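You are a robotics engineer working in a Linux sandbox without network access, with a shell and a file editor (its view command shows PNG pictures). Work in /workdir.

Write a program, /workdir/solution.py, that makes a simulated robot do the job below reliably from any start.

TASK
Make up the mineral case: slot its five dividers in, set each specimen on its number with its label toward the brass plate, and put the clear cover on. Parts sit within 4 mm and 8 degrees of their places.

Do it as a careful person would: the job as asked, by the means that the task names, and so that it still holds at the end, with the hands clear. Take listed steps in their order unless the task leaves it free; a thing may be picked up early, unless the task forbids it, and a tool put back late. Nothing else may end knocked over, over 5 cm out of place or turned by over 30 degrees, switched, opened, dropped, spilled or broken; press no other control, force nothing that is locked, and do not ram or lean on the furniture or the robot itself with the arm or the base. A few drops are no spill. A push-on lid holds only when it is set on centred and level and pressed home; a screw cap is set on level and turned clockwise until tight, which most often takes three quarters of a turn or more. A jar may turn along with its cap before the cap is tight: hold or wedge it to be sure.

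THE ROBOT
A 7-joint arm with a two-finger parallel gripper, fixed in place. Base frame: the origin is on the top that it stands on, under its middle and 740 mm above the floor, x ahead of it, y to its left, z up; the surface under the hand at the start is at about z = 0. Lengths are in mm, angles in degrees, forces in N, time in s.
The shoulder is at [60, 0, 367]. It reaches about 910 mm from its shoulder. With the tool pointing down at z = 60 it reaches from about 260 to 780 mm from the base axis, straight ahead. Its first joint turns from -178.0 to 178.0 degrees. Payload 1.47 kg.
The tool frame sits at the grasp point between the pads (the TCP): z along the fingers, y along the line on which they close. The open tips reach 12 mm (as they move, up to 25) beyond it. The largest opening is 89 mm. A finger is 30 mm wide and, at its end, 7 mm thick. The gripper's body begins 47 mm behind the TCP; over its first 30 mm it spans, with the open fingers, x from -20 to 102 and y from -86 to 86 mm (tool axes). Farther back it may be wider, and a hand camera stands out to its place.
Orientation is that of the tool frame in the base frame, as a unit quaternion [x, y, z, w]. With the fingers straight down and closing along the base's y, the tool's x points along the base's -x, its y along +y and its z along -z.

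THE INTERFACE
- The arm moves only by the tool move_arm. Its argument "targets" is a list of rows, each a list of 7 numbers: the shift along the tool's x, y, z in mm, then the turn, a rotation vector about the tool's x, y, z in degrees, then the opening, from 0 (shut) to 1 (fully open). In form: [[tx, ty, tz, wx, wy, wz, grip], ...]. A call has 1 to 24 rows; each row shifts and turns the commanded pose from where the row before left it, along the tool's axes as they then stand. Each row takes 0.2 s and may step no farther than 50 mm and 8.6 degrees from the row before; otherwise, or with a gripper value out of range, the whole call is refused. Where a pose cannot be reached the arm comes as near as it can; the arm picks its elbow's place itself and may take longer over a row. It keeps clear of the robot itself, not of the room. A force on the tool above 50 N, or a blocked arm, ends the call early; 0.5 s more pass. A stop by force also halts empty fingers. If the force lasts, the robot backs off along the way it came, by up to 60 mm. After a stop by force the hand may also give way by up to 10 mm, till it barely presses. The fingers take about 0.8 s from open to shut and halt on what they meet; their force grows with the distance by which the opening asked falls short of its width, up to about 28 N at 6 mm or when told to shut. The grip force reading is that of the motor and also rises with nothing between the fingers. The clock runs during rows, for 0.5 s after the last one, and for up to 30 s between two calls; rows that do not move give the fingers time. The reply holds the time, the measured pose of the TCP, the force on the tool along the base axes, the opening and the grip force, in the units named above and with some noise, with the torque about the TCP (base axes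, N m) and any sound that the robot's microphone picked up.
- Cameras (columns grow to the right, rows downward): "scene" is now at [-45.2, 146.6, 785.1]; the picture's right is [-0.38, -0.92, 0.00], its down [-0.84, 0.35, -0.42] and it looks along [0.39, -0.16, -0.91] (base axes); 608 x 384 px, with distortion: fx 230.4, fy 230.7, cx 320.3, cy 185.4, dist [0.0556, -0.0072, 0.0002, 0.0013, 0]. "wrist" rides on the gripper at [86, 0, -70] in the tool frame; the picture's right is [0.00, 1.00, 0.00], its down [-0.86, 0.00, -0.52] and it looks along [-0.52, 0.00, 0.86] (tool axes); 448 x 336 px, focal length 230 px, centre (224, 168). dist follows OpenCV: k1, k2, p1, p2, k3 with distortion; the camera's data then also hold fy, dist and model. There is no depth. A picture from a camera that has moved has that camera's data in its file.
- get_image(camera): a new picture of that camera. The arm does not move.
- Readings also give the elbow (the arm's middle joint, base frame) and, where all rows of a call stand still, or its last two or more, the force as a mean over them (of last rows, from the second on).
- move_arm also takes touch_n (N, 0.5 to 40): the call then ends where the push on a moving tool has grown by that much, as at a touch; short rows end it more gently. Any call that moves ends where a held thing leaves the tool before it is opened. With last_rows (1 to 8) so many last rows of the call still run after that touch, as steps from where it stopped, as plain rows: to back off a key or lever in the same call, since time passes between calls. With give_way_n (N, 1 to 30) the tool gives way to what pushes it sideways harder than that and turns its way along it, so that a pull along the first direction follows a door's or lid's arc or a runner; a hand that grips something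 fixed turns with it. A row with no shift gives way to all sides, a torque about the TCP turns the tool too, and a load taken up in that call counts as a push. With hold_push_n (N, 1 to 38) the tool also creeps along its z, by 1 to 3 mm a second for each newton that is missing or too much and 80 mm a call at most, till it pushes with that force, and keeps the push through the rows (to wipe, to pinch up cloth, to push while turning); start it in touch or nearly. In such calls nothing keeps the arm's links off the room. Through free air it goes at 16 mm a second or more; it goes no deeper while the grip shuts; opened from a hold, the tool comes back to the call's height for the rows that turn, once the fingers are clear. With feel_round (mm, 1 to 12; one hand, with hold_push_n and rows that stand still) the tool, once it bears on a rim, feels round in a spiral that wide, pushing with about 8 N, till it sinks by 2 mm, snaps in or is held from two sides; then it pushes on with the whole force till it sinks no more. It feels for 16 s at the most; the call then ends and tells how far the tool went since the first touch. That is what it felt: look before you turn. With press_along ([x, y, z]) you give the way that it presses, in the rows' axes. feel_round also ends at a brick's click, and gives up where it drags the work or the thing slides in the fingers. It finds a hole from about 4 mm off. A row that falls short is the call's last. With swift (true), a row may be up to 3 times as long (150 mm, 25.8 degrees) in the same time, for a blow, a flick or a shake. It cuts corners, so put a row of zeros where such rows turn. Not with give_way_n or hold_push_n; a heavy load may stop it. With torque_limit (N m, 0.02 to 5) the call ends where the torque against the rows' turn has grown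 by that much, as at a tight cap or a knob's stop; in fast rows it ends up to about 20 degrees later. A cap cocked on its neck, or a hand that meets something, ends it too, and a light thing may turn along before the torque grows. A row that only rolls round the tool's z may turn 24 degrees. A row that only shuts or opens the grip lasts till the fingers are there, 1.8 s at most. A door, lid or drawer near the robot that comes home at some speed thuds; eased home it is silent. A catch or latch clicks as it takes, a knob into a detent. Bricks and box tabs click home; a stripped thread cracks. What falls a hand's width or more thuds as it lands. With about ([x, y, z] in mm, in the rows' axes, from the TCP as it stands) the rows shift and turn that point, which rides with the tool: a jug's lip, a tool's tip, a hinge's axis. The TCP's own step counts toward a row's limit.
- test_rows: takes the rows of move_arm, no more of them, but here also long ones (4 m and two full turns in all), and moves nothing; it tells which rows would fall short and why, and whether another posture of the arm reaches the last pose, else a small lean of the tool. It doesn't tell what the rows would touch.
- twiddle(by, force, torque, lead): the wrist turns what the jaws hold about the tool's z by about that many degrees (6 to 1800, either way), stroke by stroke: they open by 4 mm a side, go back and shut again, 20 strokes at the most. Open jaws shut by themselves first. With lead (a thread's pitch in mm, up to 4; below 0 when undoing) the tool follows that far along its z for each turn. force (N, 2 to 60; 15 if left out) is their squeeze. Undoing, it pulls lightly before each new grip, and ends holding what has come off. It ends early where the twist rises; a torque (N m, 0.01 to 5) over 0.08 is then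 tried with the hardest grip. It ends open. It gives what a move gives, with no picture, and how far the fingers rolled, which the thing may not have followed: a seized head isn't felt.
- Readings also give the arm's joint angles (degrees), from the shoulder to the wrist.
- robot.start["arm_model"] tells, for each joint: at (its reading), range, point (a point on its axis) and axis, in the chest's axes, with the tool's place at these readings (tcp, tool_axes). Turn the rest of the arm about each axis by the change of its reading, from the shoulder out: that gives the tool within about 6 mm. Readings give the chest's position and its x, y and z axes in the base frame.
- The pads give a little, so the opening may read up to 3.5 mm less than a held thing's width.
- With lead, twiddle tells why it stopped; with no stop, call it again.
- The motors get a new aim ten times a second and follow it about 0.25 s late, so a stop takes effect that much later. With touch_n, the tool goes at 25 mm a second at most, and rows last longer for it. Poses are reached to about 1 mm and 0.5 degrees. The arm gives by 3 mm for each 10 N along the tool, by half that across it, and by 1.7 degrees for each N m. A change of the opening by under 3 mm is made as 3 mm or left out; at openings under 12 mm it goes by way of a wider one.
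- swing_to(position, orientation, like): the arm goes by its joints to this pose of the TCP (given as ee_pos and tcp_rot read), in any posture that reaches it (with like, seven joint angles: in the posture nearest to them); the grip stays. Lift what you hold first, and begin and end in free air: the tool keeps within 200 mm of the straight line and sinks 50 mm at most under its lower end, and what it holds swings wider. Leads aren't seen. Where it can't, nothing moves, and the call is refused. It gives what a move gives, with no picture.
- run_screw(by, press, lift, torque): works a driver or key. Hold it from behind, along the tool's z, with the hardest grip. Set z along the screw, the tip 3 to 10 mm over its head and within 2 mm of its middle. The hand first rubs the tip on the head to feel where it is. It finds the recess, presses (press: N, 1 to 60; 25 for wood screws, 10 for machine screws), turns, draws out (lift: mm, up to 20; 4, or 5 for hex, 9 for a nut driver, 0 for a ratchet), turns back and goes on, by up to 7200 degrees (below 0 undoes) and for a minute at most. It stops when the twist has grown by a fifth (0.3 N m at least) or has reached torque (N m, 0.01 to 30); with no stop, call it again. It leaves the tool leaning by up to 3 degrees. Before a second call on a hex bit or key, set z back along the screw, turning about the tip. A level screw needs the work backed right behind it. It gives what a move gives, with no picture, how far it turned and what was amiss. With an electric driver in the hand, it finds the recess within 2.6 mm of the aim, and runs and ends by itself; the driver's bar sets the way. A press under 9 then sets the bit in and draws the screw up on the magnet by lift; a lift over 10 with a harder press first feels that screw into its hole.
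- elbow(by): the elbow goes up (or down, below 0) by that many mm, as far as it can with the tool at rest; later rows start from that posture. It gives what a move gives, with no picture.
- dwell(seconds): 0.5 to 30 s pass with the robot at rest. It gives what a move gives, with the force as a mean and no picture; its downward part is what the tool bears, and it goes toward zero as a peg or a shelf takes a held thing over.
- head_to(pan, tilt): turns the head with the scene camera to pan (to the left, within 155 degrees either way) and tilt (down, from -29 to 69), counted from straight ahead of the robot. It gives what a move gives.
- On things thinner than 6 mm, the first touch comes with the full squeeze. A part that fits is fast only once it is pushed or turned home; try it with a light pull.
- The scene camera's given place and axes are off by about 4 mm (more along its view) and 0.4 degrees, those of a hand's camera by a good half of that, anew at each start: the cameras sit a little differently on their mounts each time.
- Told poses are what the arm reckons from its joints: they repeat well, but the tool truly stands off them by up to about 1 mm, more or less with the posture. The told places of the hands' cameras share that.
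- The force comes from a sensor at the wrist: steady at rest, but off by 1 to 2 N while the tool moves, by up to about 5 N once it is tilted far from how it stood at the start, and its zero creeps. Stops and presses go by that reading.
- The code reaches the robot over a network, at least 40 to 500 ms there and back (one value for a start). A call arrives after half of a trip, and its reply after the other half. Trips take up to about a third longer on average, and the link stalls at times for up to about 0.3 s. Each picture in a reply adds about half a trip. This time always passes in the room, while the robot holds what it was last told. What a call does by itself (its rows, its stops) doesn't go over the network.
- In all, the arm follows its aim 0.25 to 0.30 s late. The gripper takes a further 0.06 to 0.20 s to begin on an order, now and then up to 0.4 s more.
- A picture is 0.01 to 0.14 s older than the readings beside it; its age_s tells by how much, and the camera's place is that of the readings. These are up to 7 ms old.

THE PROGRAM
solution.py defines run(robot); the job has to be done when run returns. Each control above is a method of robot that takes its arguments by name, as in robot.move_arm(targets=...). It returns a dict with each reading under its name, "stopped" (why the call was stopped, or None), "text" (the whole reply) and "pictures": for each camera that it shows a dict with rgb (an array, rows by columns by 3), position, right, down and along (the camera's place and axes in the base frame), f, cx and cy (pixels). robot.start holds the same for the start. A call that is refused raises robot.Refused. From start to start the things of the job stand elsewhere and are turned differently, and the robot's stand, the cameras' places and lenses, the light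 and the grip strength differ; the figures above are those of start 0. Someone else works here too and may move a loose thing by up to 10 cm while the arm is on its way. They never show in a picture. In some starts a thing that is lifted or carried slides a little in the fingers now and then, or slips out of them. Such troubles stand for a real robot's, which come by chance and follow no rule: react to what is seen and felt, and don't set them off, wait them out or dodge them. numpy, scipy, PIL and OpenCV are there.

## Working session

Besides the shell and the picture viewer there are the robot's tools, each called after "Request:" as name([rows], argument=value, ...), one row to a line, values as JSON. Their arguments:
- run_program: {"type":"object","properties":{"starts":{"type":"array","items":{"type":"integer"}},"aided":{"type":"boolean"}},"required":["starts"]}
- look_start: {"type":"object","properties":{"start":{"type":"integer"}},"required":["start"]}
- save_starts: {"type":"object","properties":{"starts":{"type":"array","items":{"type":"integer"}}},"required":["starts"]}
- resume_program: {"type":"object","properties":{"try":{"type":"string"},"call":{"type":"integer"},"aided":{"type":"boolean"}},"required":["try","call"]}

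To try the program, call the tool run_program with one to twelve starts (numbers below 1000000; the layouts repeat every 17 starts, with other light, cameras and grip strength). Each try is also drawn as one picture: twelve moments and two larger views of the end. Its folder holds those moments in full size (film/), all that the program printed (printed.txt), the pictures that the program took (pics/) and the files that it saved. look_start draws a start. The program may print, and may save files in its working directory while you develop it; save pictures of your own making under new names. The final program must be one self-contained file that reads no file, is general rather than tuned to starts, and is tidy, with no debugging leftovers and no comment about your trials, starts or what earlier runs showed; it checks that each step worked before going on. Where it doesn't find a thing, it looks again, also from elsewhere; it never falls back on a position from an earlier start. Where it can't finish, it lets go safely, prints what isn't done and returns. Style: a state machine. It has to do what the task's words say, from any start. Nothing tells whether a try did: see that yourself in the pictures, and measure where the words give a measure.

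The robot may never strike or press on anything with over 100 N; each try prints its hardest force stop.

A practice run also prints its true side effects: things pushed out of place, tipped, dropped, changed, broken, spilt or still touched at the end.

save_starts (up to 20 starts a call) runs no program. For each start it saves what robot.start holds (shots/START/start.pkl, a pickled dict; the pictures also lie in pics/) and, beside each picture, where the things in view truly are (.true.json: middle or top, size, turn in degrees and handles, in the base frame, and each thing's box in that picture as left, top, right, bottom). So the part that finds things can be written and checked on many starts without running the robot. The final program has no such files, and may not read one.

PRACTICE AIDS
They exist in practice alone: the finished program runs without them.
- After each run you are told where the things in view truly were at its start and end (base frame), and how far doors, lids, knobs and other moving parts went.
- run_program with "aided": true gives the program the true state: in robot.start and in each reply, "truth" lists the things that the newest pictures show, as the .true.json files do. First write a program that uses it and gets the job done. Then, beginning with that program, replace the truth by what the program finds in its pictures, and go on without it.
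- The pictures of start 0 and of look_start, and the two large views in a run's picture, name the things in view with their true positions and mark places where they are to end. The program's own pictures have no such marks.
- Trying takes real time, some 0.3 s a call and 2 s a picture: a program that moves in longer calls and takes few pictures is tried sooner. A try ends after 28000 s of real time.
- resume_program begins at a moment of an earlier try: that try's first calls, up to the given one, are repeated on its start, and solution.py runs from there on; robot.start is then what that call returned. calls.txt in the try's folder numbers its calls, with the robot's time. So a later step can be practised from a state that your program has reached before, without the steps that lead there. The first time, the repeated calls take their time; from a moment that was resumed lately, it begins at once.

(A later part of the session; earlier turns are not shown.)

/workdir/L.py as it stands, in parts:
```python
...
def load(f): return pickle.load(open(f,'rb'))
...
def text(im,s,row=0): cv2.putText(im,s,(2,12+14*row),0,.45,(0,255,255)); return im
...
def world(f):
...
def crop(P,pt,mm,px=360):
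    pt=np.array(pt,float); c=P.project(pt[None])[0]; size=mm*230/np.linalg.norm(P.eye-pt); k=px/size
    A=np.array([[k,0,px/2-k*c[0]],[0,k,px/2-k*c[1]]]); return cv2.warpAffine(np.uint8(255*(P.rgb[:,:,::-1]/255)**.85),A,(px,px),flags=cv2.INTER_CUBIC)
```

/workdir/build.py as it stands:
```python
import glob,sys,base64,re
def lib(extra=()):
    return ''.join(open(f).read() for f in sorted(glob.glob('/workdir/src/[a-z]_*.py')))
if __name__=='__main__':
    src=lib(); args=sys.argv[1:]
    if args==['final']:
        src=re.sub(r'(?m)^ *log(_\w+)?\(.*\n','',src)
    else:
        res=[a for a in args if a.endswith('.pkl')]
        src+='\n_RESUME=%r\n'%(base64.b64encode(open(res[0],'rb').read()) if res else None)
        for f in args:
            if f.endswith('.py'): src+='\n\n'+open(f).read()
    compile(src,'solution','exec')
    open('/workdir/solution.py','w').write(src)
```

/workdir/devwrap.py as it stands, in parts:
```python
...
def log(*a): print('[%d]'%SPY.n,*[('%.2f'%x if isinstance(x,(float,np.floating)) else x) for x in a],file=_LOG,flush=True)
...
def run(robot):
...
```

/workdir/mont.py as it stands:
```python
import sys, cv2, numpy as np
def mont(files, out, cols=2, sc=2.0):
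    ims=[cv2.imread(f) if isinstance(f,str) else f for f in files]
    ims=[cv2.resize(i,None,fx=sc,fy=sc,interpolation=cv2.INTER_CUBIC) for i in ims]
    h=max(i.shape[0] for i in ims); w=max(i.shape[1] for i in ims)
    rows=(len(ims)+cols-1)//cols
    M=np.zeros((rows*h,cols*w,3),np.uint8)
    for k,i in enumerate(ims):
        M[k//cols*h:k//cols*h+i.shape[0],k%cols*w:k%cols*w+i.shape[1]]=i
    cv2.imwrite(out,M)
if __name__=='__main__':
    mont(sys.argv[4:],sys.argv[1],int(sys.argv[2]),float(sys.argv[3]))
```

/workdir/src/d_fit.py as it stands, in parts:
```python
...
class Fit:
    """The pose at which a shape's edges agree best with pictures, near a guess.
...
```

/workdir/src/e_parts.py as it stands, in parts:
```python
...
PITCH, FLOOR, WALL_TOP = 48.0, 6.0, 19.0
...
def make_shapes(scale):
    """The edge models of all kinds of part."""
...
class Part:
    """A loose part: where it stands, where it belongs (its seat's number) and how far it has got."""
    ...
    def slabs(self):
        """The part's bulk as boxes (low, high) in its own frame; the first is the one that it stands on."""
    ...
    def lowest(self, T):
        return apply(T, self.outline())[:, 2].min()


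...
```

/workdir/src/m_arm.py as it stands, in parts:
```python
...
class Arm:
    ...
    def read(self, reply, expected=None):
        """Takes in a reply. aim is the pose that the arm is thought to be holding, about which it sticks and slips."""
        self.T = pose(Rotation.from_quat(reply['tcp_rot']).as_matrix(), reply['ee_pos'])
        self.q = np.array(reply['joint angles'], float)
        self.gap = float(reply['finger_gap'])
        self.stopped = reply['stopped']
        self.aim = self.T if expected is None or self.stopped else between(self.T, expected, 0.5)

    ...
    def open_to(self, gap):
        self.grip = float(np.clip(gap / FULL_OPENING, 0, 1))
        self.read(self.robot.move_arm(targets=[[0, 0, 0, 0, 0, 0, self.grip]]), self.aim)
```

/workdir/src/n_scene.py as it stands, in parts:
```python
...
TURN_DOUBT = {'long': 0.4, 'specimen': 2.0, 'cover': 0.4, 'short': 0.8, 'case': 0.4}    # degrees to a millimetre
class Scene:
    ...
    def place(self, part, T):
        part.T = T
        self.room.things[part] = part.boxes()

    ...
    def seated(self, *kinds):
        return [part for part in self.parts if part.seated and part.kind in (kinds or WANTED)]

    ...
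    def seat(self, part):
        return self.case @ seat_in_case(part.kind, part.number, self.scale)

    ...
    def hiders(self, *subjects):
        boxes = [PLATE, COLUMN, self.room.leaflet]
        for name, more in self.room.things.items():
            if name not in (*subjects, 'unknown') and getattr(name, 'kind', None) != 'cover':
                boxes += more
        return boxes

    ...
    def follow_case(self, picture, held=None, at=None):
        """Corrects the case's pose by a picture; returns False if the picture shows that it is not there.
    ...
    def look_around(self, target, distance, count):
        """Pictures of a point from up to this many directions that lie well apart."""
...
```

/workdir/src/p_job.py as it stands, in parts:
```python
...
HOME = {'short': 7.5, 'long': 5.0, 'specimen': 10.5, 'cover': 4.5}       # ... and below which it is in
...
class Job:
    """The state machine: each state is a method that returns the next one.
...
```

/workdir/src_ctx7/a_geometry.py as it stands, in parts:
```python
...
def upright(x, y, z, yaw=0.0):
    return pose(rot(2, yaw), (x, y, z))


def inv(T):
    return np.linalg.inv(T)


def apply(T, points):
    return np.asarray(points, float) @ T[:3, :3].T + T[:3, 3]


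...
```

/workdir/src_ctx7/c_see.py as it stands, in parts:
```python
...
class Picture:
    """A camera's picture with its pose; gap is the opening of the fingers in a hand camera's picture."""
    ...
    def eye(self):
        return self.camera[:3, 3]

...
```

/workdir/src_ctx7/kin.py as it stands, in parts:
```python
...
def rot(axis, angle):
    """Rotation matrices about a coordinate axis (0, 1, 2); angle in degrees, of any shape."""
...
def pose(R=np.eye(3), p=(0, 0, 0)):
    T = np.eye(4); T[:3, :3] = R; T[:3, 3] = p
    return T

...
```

View /workdir/view/a.png

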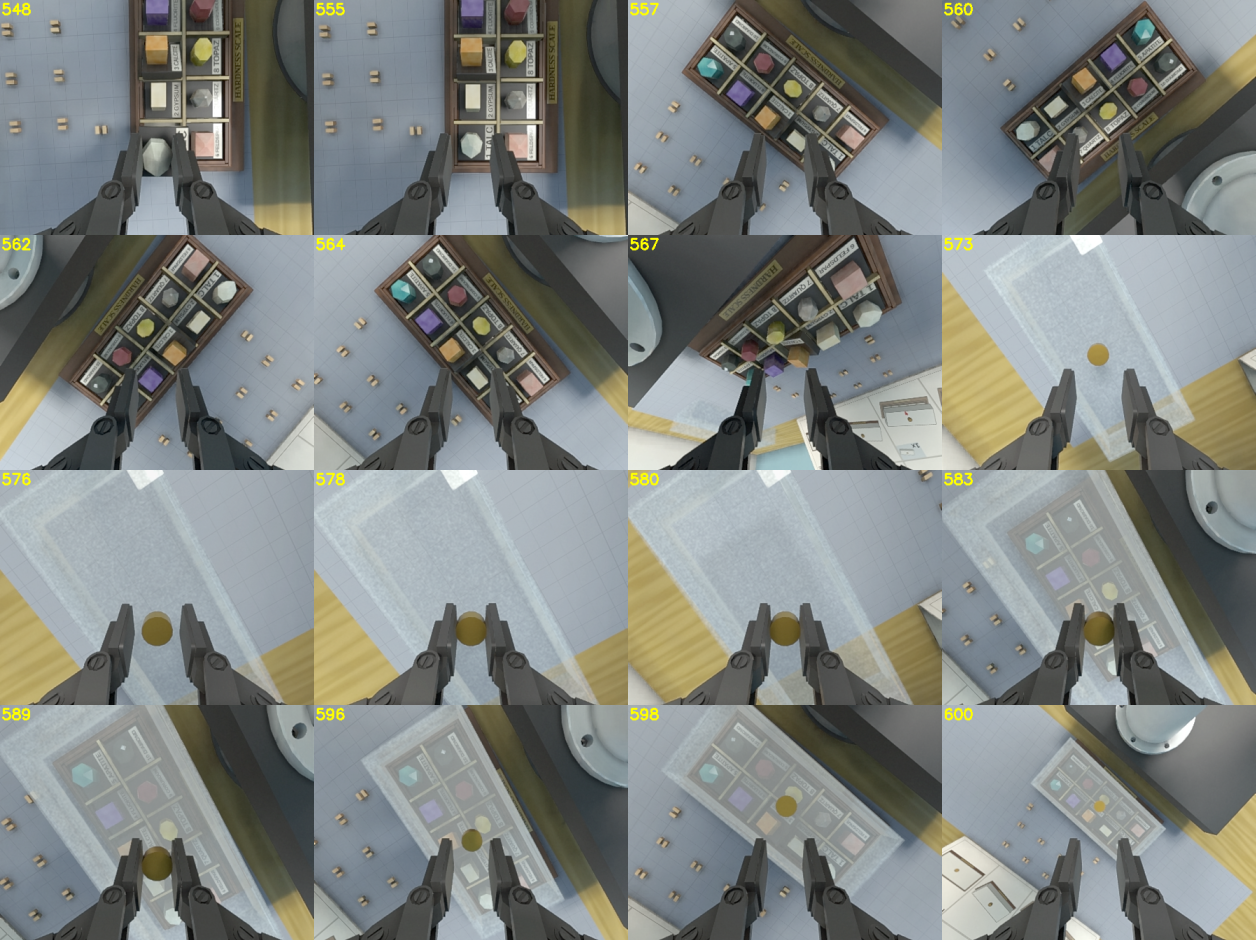

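```bash
cd /workdir && cat runs/037_start221/pics/557_wrist.json; cat > t57.py <<'EOF'
from L import *
def fpic(d,n,gap=None,mount=np.eye(4)):
    j=json.load(open(f'{d}/pics/{n:03d}_wrist.json')); j['rgb']=cv2.imread(f'{d}/pics/{n:03d}_wrist.png')[:,:,::-1].copy()
    return Picture(j,mount,gap)
if __name__=='__main__':
  d='runs/037_start221'
  mont([text(crop(fpic(d,n),(254,25,22),100,310),str(n)) for n in (505,512,528,535,548,555,557,560,562,564,567,598)],'view/a.png',4,1)
EOF
python3 t57.py
```

```text
{"position": [229.2, 25.6, 237.6], "right": [-0.6035, 0.7973, 0.0029], "down": [0.7926, 0.5994, 0.1121], "along": [0.0876, 0.0699, -0.9937], "f": 230.0, "cx": 224.0, "cy": 168.0, "age_s": 0.025}
```

View /workdir/view/a.png

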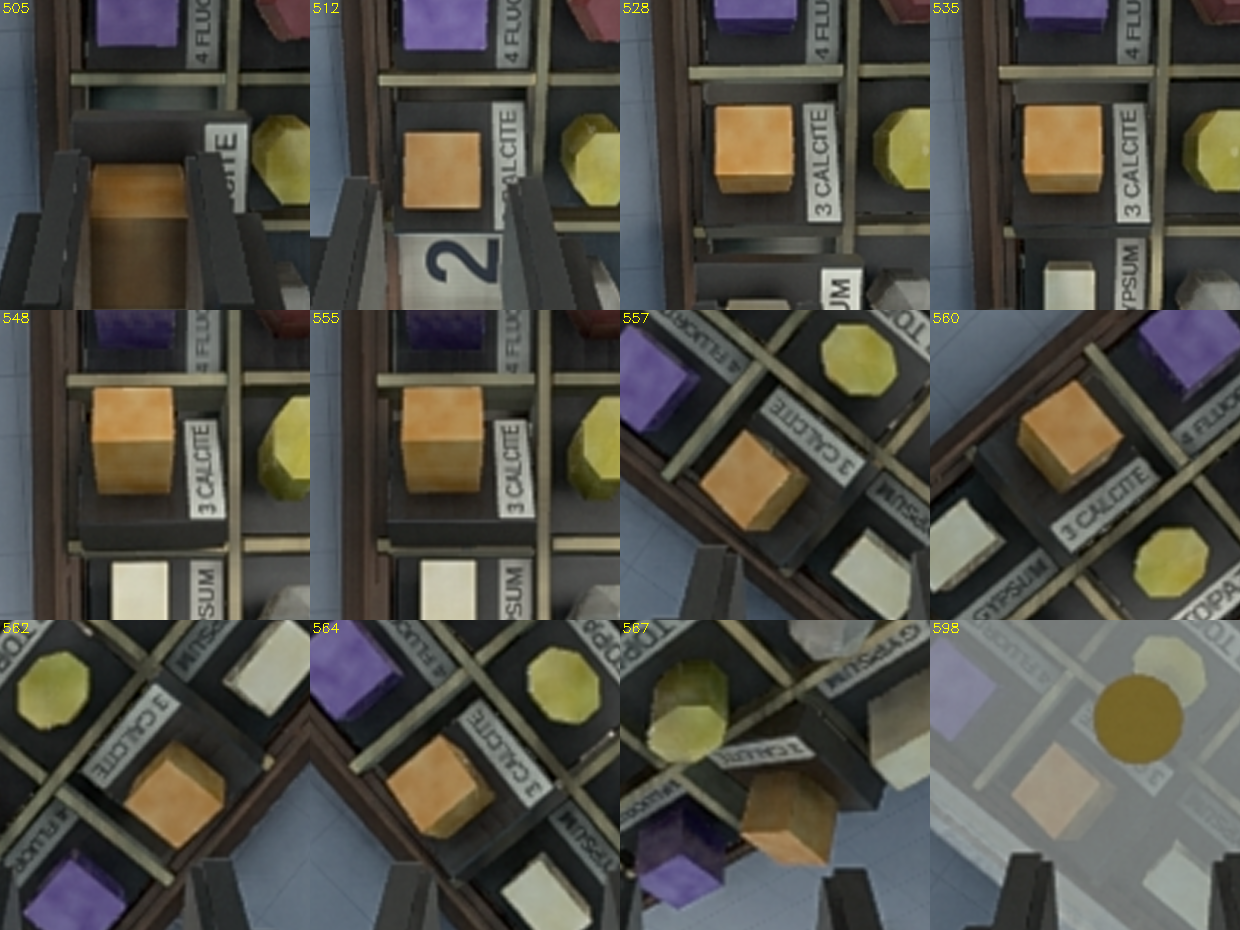

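```bash
cd /workdir && cat dropper2.py; python3 - <<'EOF'
import glob,re,numpy as np,collections
H=collections.defaultdict(list)
for f in sorted(glob.glob('runs/0[23]*/log.txt')):
    if int(f[5:8])<26: continue
    L=open(f).read().split('\n'); kind=None
    for i,l in enumerate(L):
        if 'STATE set_down' in l: kind='specimen' if 'specimen' in l else l.split('set_down ')[1]
        if '  down' in l and 'let_go' in L[i+1]:
            z=float(re.findall(r'\[([^\]]*)\]',l)[2].split()[2]); H[kind].append((z,f[5:-8],l.split(']')[0][1:]))
for k,v in H.items():
    z=np.array([a for a,*_ in v]); print(k,len(z),np.histogram(z,[-9,-1,0,1,2,3,4,5,6,8,11])[0]); print([x for x in v if x[0]>(5.3 if k=='specimen' else 3)])
EOF
```

```text
class Dropper(Job):
    def __init__(s,robot):
        Job.__init__(s,robot); s.rng=np.random.default_rng(int(abs(robot.start['pictures']['scene']['f'])*1000)); s.mode=_MODE; s.count={}
    def carry(s):
        part,arm,scene,room,rng=s.part,s.arm,s.scene,s.room,s.rng
        key=(part.kind,part.number)
        if key in s.count or not s.plan.final: return Job.carry(s)
        s.count[key]=1; k=sum(c[0]==part.kind for c in s.count)
        where={'A':dict(short=[None,'case','pegs','case'],long=[rng.choice(['case','case','pegs'])],specimen=['topple','case','end']),
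               'B':dict(short=[None]*4,long=[None],specimen=[None]*5+['case','topple','case','case','case'],cover=['case'])}[s.mode][part.kind]
        where=where[min(k,len(where))-1]
        if where is None: return Job.carry(s)
        if where=='end': log('DONE',log_end(scene)[:0]); return s.give_up
        for _ in range(60):
            if where=='case': spot=apply(scene.case,(rng.uniform(-120,120),rng.uniform(-50,50),0)) if part.kind!='cover' else apply(scene.case,(rng.uniform(-60,60),rng.uniform(-40,40),0))
            elif where=='pegs': spot=apply(room.bench,(rng.uniform(-100,100),rng.uniform(10,100),0))
            else:
                sp=free_spots(room,part,scene.case); spot=sp[rng.integers(min(6,len(sp)))]
            T=upright(*spot[:2],room.table+CARRY_HEIGHT+6,rng.uniform(0,360))@s.hold
            if where=='topple': T=raised(T,15)@pose(rot(1,rng.choice([-1,1])*rng.uniform(50,80)))@pose(rot(0,rng.uniform(-20,20)))
            v=rot(2,rng.uniform(0,360))@(rng.uniform(0,25),0,0); A=shifted(T,-2.5*v); B=shifted(T,2.5*v)
            best=room.posture([A,B],arm.q)
            if best is None or best[0]>7 or not all_clear(room,[A,B],arm.gap,5,(),scene.load): continue
            if where=='topple':
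                arm.line(raised(arm.T,40))
                if not arm.travel(room,best[1]): continue
            elif not arm.travel(room,best[1],scene.load): continue
            d=(arm.T[:3,:3].T@v).tolist(); g=min(1,(arm.gap+25)/89)
            arm.read(arm.robot.move_arm(targets=[d+[0,0,0,0]]*2+[d+[0,0,0,g]]*3)); break
        else:
            return Job.carry(s)
        arm.open_to(0); log('NOTE drop',where); raise Setback('dropped')
def _run(robot): Dropper(robot).run()
a short divider 195 [  0  72 108  11   4   0   0   0   0   0]
[]
a long divider 44 [ 0 20 20  2  2  0  0  0  0  0]
[]
specimen 443 [  7 124 259  12  10  15  10   4   2   0]
[(7.1, '035_start123', '258'), (5.8, '036_start209', '416'), (7.4, '038_start221', '241')]
the cover 39 [18  5  8  5  1  1  1  0  0  0]
[(3.4, '035_start139', '411'), (4.2, '036_start215', '397')]
```

```bash
cd /workdir && cat > t58.py <<'EOF'
from t57 import *
def perches(part,h=15):
    half=np.array(part.slabs()[0][1][:2]); out=[upright(0,0,11)]
    for axis in (0,1):
        for side in (1,-1):
            if half[axis]>h:
                hinge=pose(p=np.eye(3)[axis]*half[axis]*side)
                out.append(pose(p=-np.eye(3)[axis]*side*(6 if part.kind=='specimen' else 3))@hinge@pose(rot(1-axis,side*(1-2*axis)*np.degrees(np.arcsin(h/2/half[axis]))))@inv(hinge))
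    return out
def test(S,part,pics):
    shape=S.shapes['label' if part.kind=='specimen' else part.kind]; seat=S.seat(part); hid=S.hiders(part); td=TURN_DOUBT[part.kind]
    lv=Fit(shape,seat,pics,(1,1,.3,0,0,td),hiders=hid)
    ps=[Fit(shape,seat@T,pics,(1.5,1.5,.7,td/2,td/2,td),hiders=hid) for T in perches(part)]
    return lv,ps
if __name__=='__main__':
    f='runs/038_start221/state0492.pkl'; S,q=world(f); d=load(f); S.shapes=make_shapes(S.scale); S.digits=d['digits']
    for p in S.parts:
        if p.kind=='specimen': p.seated=True; S.place(p,S.seat(p))
    pics=[fpic('runs/037_start221',n,30,d['mount']) for n in (557,560,562,564,567)]
    for P in pics[::-1]: print(S.follow_case(P),S.case[:3,3])
    print([(T[:3,3],Part('specimen',0).lowest(T)) for T in perches(Part('specimen',0))])
    for sel in ([0],[0,1],[0,1,2],[0,1,2,3]):
        print(sel)
        for p in S.seated():
            lv,ps=test(S,p,[pics[i] for i in sel]); print('  ',str(p)[:14],'%.2f'%lv.quality,lv.count,np.array([f.quality for f in ps]),'<<<' if max(f.quality for f in ps)>lv.quality else '')
EOF
python3 t58.py
```

```text
Traceback (most recent call last):
  File "/workdir/t58.py", line 20, in <module>
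    for P in pics[::-1]: print(S.follow_case(P),S.case[:3,3])
                               ~~~~~~~~~~~~~^^^
  File "lib", line 1833, in follow_case
NameError: name 'err_case' is not defined
```

```bash
cd /workdir && echo "def err_case(*a): pass
def err(*a): pass" >> L.py && python3 t58.py
```

```text
True [230.09  26.81   0.13]
True [230.54  26.5    0.13]
True [230.36  26.41   0.13]
True [230.37  27.     0.13]
True [230.28  26.68   0.13]
[(array([ 0.,  0., 11.]), np.float64(11.0)), (array([-4.62,  0.  ,  7.5 ]), np.float64(0.0)), (array([4.62, 0.  , 7.5 ]), np.float64(0.0)), (array([ 0.  , -4.62,  7.5 ]), np.float64(0.0)), (array([0.  , 4.62, 7.5 ]), np.float64(0.0))]
[0]
   a long divider 0.90 52 [0.87 0.88 0.87] 
   specimen 8 (to 0.94 20 [0.88 0.84 0.86 0.89 0.77] 
   specimen 2 (gy 0.85 10 [0.75 0.83 0.76 0.86 0.89] <<<
   specimen 9 (co 0.94 20 [0.83 0.84 0.86 0.81 0.78] 
   specimen 10 (d 0.91 20 [0.75 0.87 0.73 0.75 0.74] 
   specimen 4 (fl 0.84 20 [0.73 0.84 0.81 0.75 0.81] 
   specimen 1 (ta 0.97 6 [0.72 0.72 0.96 0.69 0.92] 
   specimen 6 (fe 0.90 20 [0.77 0.94 0.86 0.77 0.73] <<<
   a short divide 0.76 28 [0.72 0.72 0.71] 
   a short divide 0.77 38 [0.73 0.76 0.76] 
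   a short divide 0.60 38 [0.59 0.6  0.61] <<<
   a short divide 0.77 16 [0.74 0.66 0.7 ] 
   specimen 7 (qu 0.93 20 [0.83 0.87 0.86 0.82 0.81] 
   specimen 5 (ap 0.91 19 [0.74 0.85 0.75 0.79 0.84] 
   specimen 3 (ca 0.80 20 [0.84 0.9  0.89 0.77 0.73] <<<
[0, 1]
   a long divider 0.90 104 [0.86 0.88 0.86] 
   specimen 8 (to 0.93 40 [0.87 0.87 0.81 0.88 0.79] 
   specimen 2 (gy 0.86 30 [0.7  0.78 0.76 0.83 0.89] <<<
   specimen 9 (co 0.93 40 [0.87 0.84 0.87 0.84 0.8 ] 
   specimen 10 (d 0.90 40 [0.75 0.86 0.73 0.75 0.78] 
   specimen 4 (fl 0.84 40 [0.73 0.84 0.86 0.84 0.81] <<<
   specimen 1 (ta 0.84 26 [0.74 0.74 0.91 0.67 0.78] <<<
   specimen 6 (fe 0.90 20 [0.77 0.94 0.86 0.77 0.73] <<<
   a short divide 0.76 56 [0.7  0.7  0.72] 
   a short divide 0.78 76 [0.74 0.76 0.78] 
   a short divide 0.57 76 [0.57 0.58 0.59] <<<
   a short divide 0.78 32 [0.75 0.71 0.7 ] 
   specimen 7 (qu 0.93 34 [0.86 0.88 0.88 0.86 0.78] 
   specimen 5 (ap 0.95 36 [0.87 0.85 0.74 0.79 0.85] 
   specimen 3 (ca 0.79 40 [0.83 0.91 0.88 0.77 0.74] <<<
[0, 1, 2]
   a long divider 0.89 141 [0.88 0.86 0.87] 
   specimen 8 (to 0.93 60 [0.88 0.88 0.81 0.87 0.81] 
   specimen 2 (gy 0.85 50 [0.71 0.78 0.76 0.82 0.88] <<<
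   specimen 9 (co 0.92 60 [0.88 0.86 0.88 0.86 0.81] 
   specimen 10 (d 0.89 60 [0.76 0.87 0.74 0.76 0.77] 
   specimen 4 (fl 0.82 49 [0.66 0.83 0.7  0.84 0.79] <<<
   specimen 1 (ta 0.83 46 [0.74 0.93 0.91 0.68 0.76] <<<
   specimen 6 (fe 0.91 40 [0.77 0.94 0.87 0.76 0.76] <<<
   a short divide 0.75 71 [0.64 0.7  0.7 ] 
   a short divide 0.75 111 [0.73 0.73 0.76] <<<
   a short divide 0.57 114 [0.56 0.54 0.58] <<<
   a short divide 0.77 60 [0.73 0.7  0.7 ] 
   specimen 7 (qu 0.92 54 [0.86 0.87 0.87 0.84 0.78] 
   specimen 5 (ap 0.95 36 [0.87 0.85 0.74 0.79 0.85] 
   specimen 3 (ca 0.79 60 [0.83 0.92 0.88 0.77 0.77] <<<
[0, 1, 2, 3]
   a long divider 0.89 179 [0.84 0.87 0.88] 
   specimen 8 (to 0.92 80 [0.88 0.88 0.8  0.85 0.82] 
   specimen 2 (gy 0.85 59 [0.72 0.79 0.76 0.82 0.87] <<<
   specimen 9 (co 0.92 80 [0.88 0.85 0.88 0.85 0.81] 
   specimen 10 (d 0.89 80 [0.76 0.86 0.73 0.75 0.78] 
   specimen 4 (fl 0.82 69 [0.72 0.83 0.69 0.83 0.79] <<<
   specimen 1 (ta 0.83 46 [0.74 0.93 0.91 0.68 0.76] <<<
   specimen 6 (fe 0.90 60 [0.76 0.93 0.87 0.75 0.77] <<<
   a short divide 0.75 99 [0.65 0.7  0.7 ] 
   a short divide 0.76 149 [0.73 0.75 0.76] <<<
   a short divide 0.57 152 [0.57 0.55 0.59] <<<
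   a short divide 0.78 75 [0.73 0.71 0.71] 
   specimen 7 (qu 0.92 74 [0.87 0.88 0.86 0.86 0.8 ] 
   specimen 5 (ap 0.90 56 [0.86 0.84 0.91 0.78 0.84] <<<
   specimen 3 (ca 0.79 80 [0.83 0.92 0.88 0.77 0.77] <<<
```

```bash
cd /workdir && cat > percher.py <<'EOF'
class Dropper(Job):
    def __init__(s,robot):
        Job.__init__(s,robot); s.rng=np.random.default_rng(int(abs(robot.start['pictures']['scene']['f'])*1000)); s.off={}
        s.mode='div' if s.rng.random()<0.4 else 'spec'; log('NOTE mode',s.mode); s.scene.in_seat=lambda *a:True
    def goal(s):
        p=s.part
        if not s.plan.final: return Job.goal(s)
        if p not in s.off:
            n=len(s.scene.seated(p.kind)); o=np.eye(4)
            if p.kind=='specimen' and n>=4: o=pose(p=rot(2,90*s.rng.integers(4))@(s.rng.uniform(3,5),0,0))
            if p.kind=='short' and s.mode=='div' and n>=2: o=pose(p=(s.rng.choice([-4,4]),0,0))
            s.off[p]=o
        HOME[p.kind]=25
        return Job.goal(s)@s.off[p]
    def review(s):
        S=s.scene
        if len(S.seated('specimen'))<10 and s.mode=='spec': 
            log('REVIEW'); [S.follow_case(P) for P in S.look_around(apply(S.case,(0,0,WALL_TOP)),230,4)]; log('ENDREVIEW'); return s.choose
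        s.arm.open_to(89)
        log('REVIEW'); [S.follow_case(P) for P in S.look_around(apply(S.case,(0,0,WALL_TOP)),230,6)]; log('ENDREVIEW')
        return s.report
def _run(robot): Dropper(robot).run()
EOF
python3 build.py devwrap.py percher.py; python3 - <<'EOF'
import pickle,numpy as np
for s in range(0,20):
    try: f=pickle.load(open(f'/workdir/shots/{s}/start.pkl','rb'))['pictures']['scene']['f']
    except Exception as e: continue
    print(s,'div' if np.random.default_rng(int(abs(f)*1000)).random()<.4 else 'spec',end='; ')
EOF
```

```text
0 div; 1 div; 2 div; 3 div; 4 div; 5 div; 6 spec; 7 div; 8 div; 9 div; 10 spec; 11 spec; 12 div; 13 div; 14 div; 15 spec; 16 div; 17 div; 18 spec; 19 spec; 
```

```bash
cd /workdir && ls && wc -l src/*.py && cat percher.py
```

```text
D.py
E.py
L.py
Q.pkl
bd.sh
build.py
cal.pkl
collect.py
devwrap.py
dropper.py
dropper2.py
e_.py
ed.py
ev.py
ev.sh
events.pkl
fallen0.pkl
fallen1.pkl
final_037.py
holds.py
kin_check.py
labels.pkl
lint.py
mont.py
montage.py
off.py
percher.py
pics
probe.py
probe2.py
probe3.py
r27.sh
r43.sh
r45.sh
r51.sh
replay.py
runs
runs17.txt
rv.sh
shots
show.sh
solution.py
src
src_ctx3
src_ctx4
src_ctx5
src_ctx6
src_ctx7
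start0
stop5.py
survey_test.py
t1.py
t10.py
t11.py
t12.py
t13.py
t14.py
t15.py
t16.py
t17.py
t18.py
t19.py
t2.py
t20.py
t21.py
t22.py
t23.py
t24.py
t25.py
t26.py
t27.py
t28.py
t29.py
t3.py
t30.py
t31.py
t32.py
t33.py
t34.py
t35.py
t36.py
t37.py
t38.py
t4.py
t40.py
t41.py
t42.py
t43.py
t44.py
t45.py
t46.py
t47.py
t48.py
t49.py
t5.py
t50.py
t51.py
t52.py
t53.py
t54.py
t55.py
t56.py
t57.py
t58.py
t6.py
t7.py
t8.py
t9.py
tab.py
true0.pkl
true1.pkl
v1.py
v2.py
v3.py
v4.py
v5.py
v6.py
view
x.py
   232 src/a_geometry.py
   227 src/b_room.py
   132 src/c_see.py
   137 src/d_fit.py
    32 src/dev.py
   152 src/e_parts.py
   220 src/f_find.py
   329 src/g_plan.py
   224 src/h_stray.py
    63 src/kin.py
    92 src/m_arm.py
   414 src/n_scene.py
   501 src/p_job.py
  2755 total
class Dropper(Job):
    def __init__(s,robot):
        Job.__init__(s,robot); s.rng=np.random.default_rng(int(abs(robot.start['pictures']['scene']['f'])*1000)); s.off={}
        s.mode='div' if s.rng.random()<0.4 else 'spec'; log('NOTE mode',s.mode); s.scene.in_seat=lambda *a:True
    def goal(s):
        p=s.part
        if not s.plan.final: return Job.goal(s)
        if p not in s.off:
            n=len(s.scene.seated(p.kind)); o=np.eye(4)
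            if p.kind=='specimen' and n>=4: o=pose(p=rot(2,90*s.rng.integers(4))@(s.rng.uniform(3,5),0,0))
            if p.kind=='short' and s.mode=='div' and n>=2: o=pose(p=(s.rng.choice([-4,4]),0,0))
            s.off[p]=o
        HOME[p.kind]=25
        return Job.goal(s)@s.off[p]
    def review(s):
        S=s.scene
        if len(S.seated('specimen'))<10 and s.mode=='spec': 
            log('REVIEW'); [S.follow_case(P) for P in S.look_around(apply(S.case,(0,0,WALL_TOP)),230,4)]; log('ENDREVIEW'); return s.choose
        s.arm.open_to(89)
        log('REVIEW'); [S.follow_case(P) for P in S.look_around(apply(S.case,(0,0,WALL_TOP)),230,6)]; log('ENDREVIEW')
        return s.report
def _run(robot): Dropper(robot).run()
```

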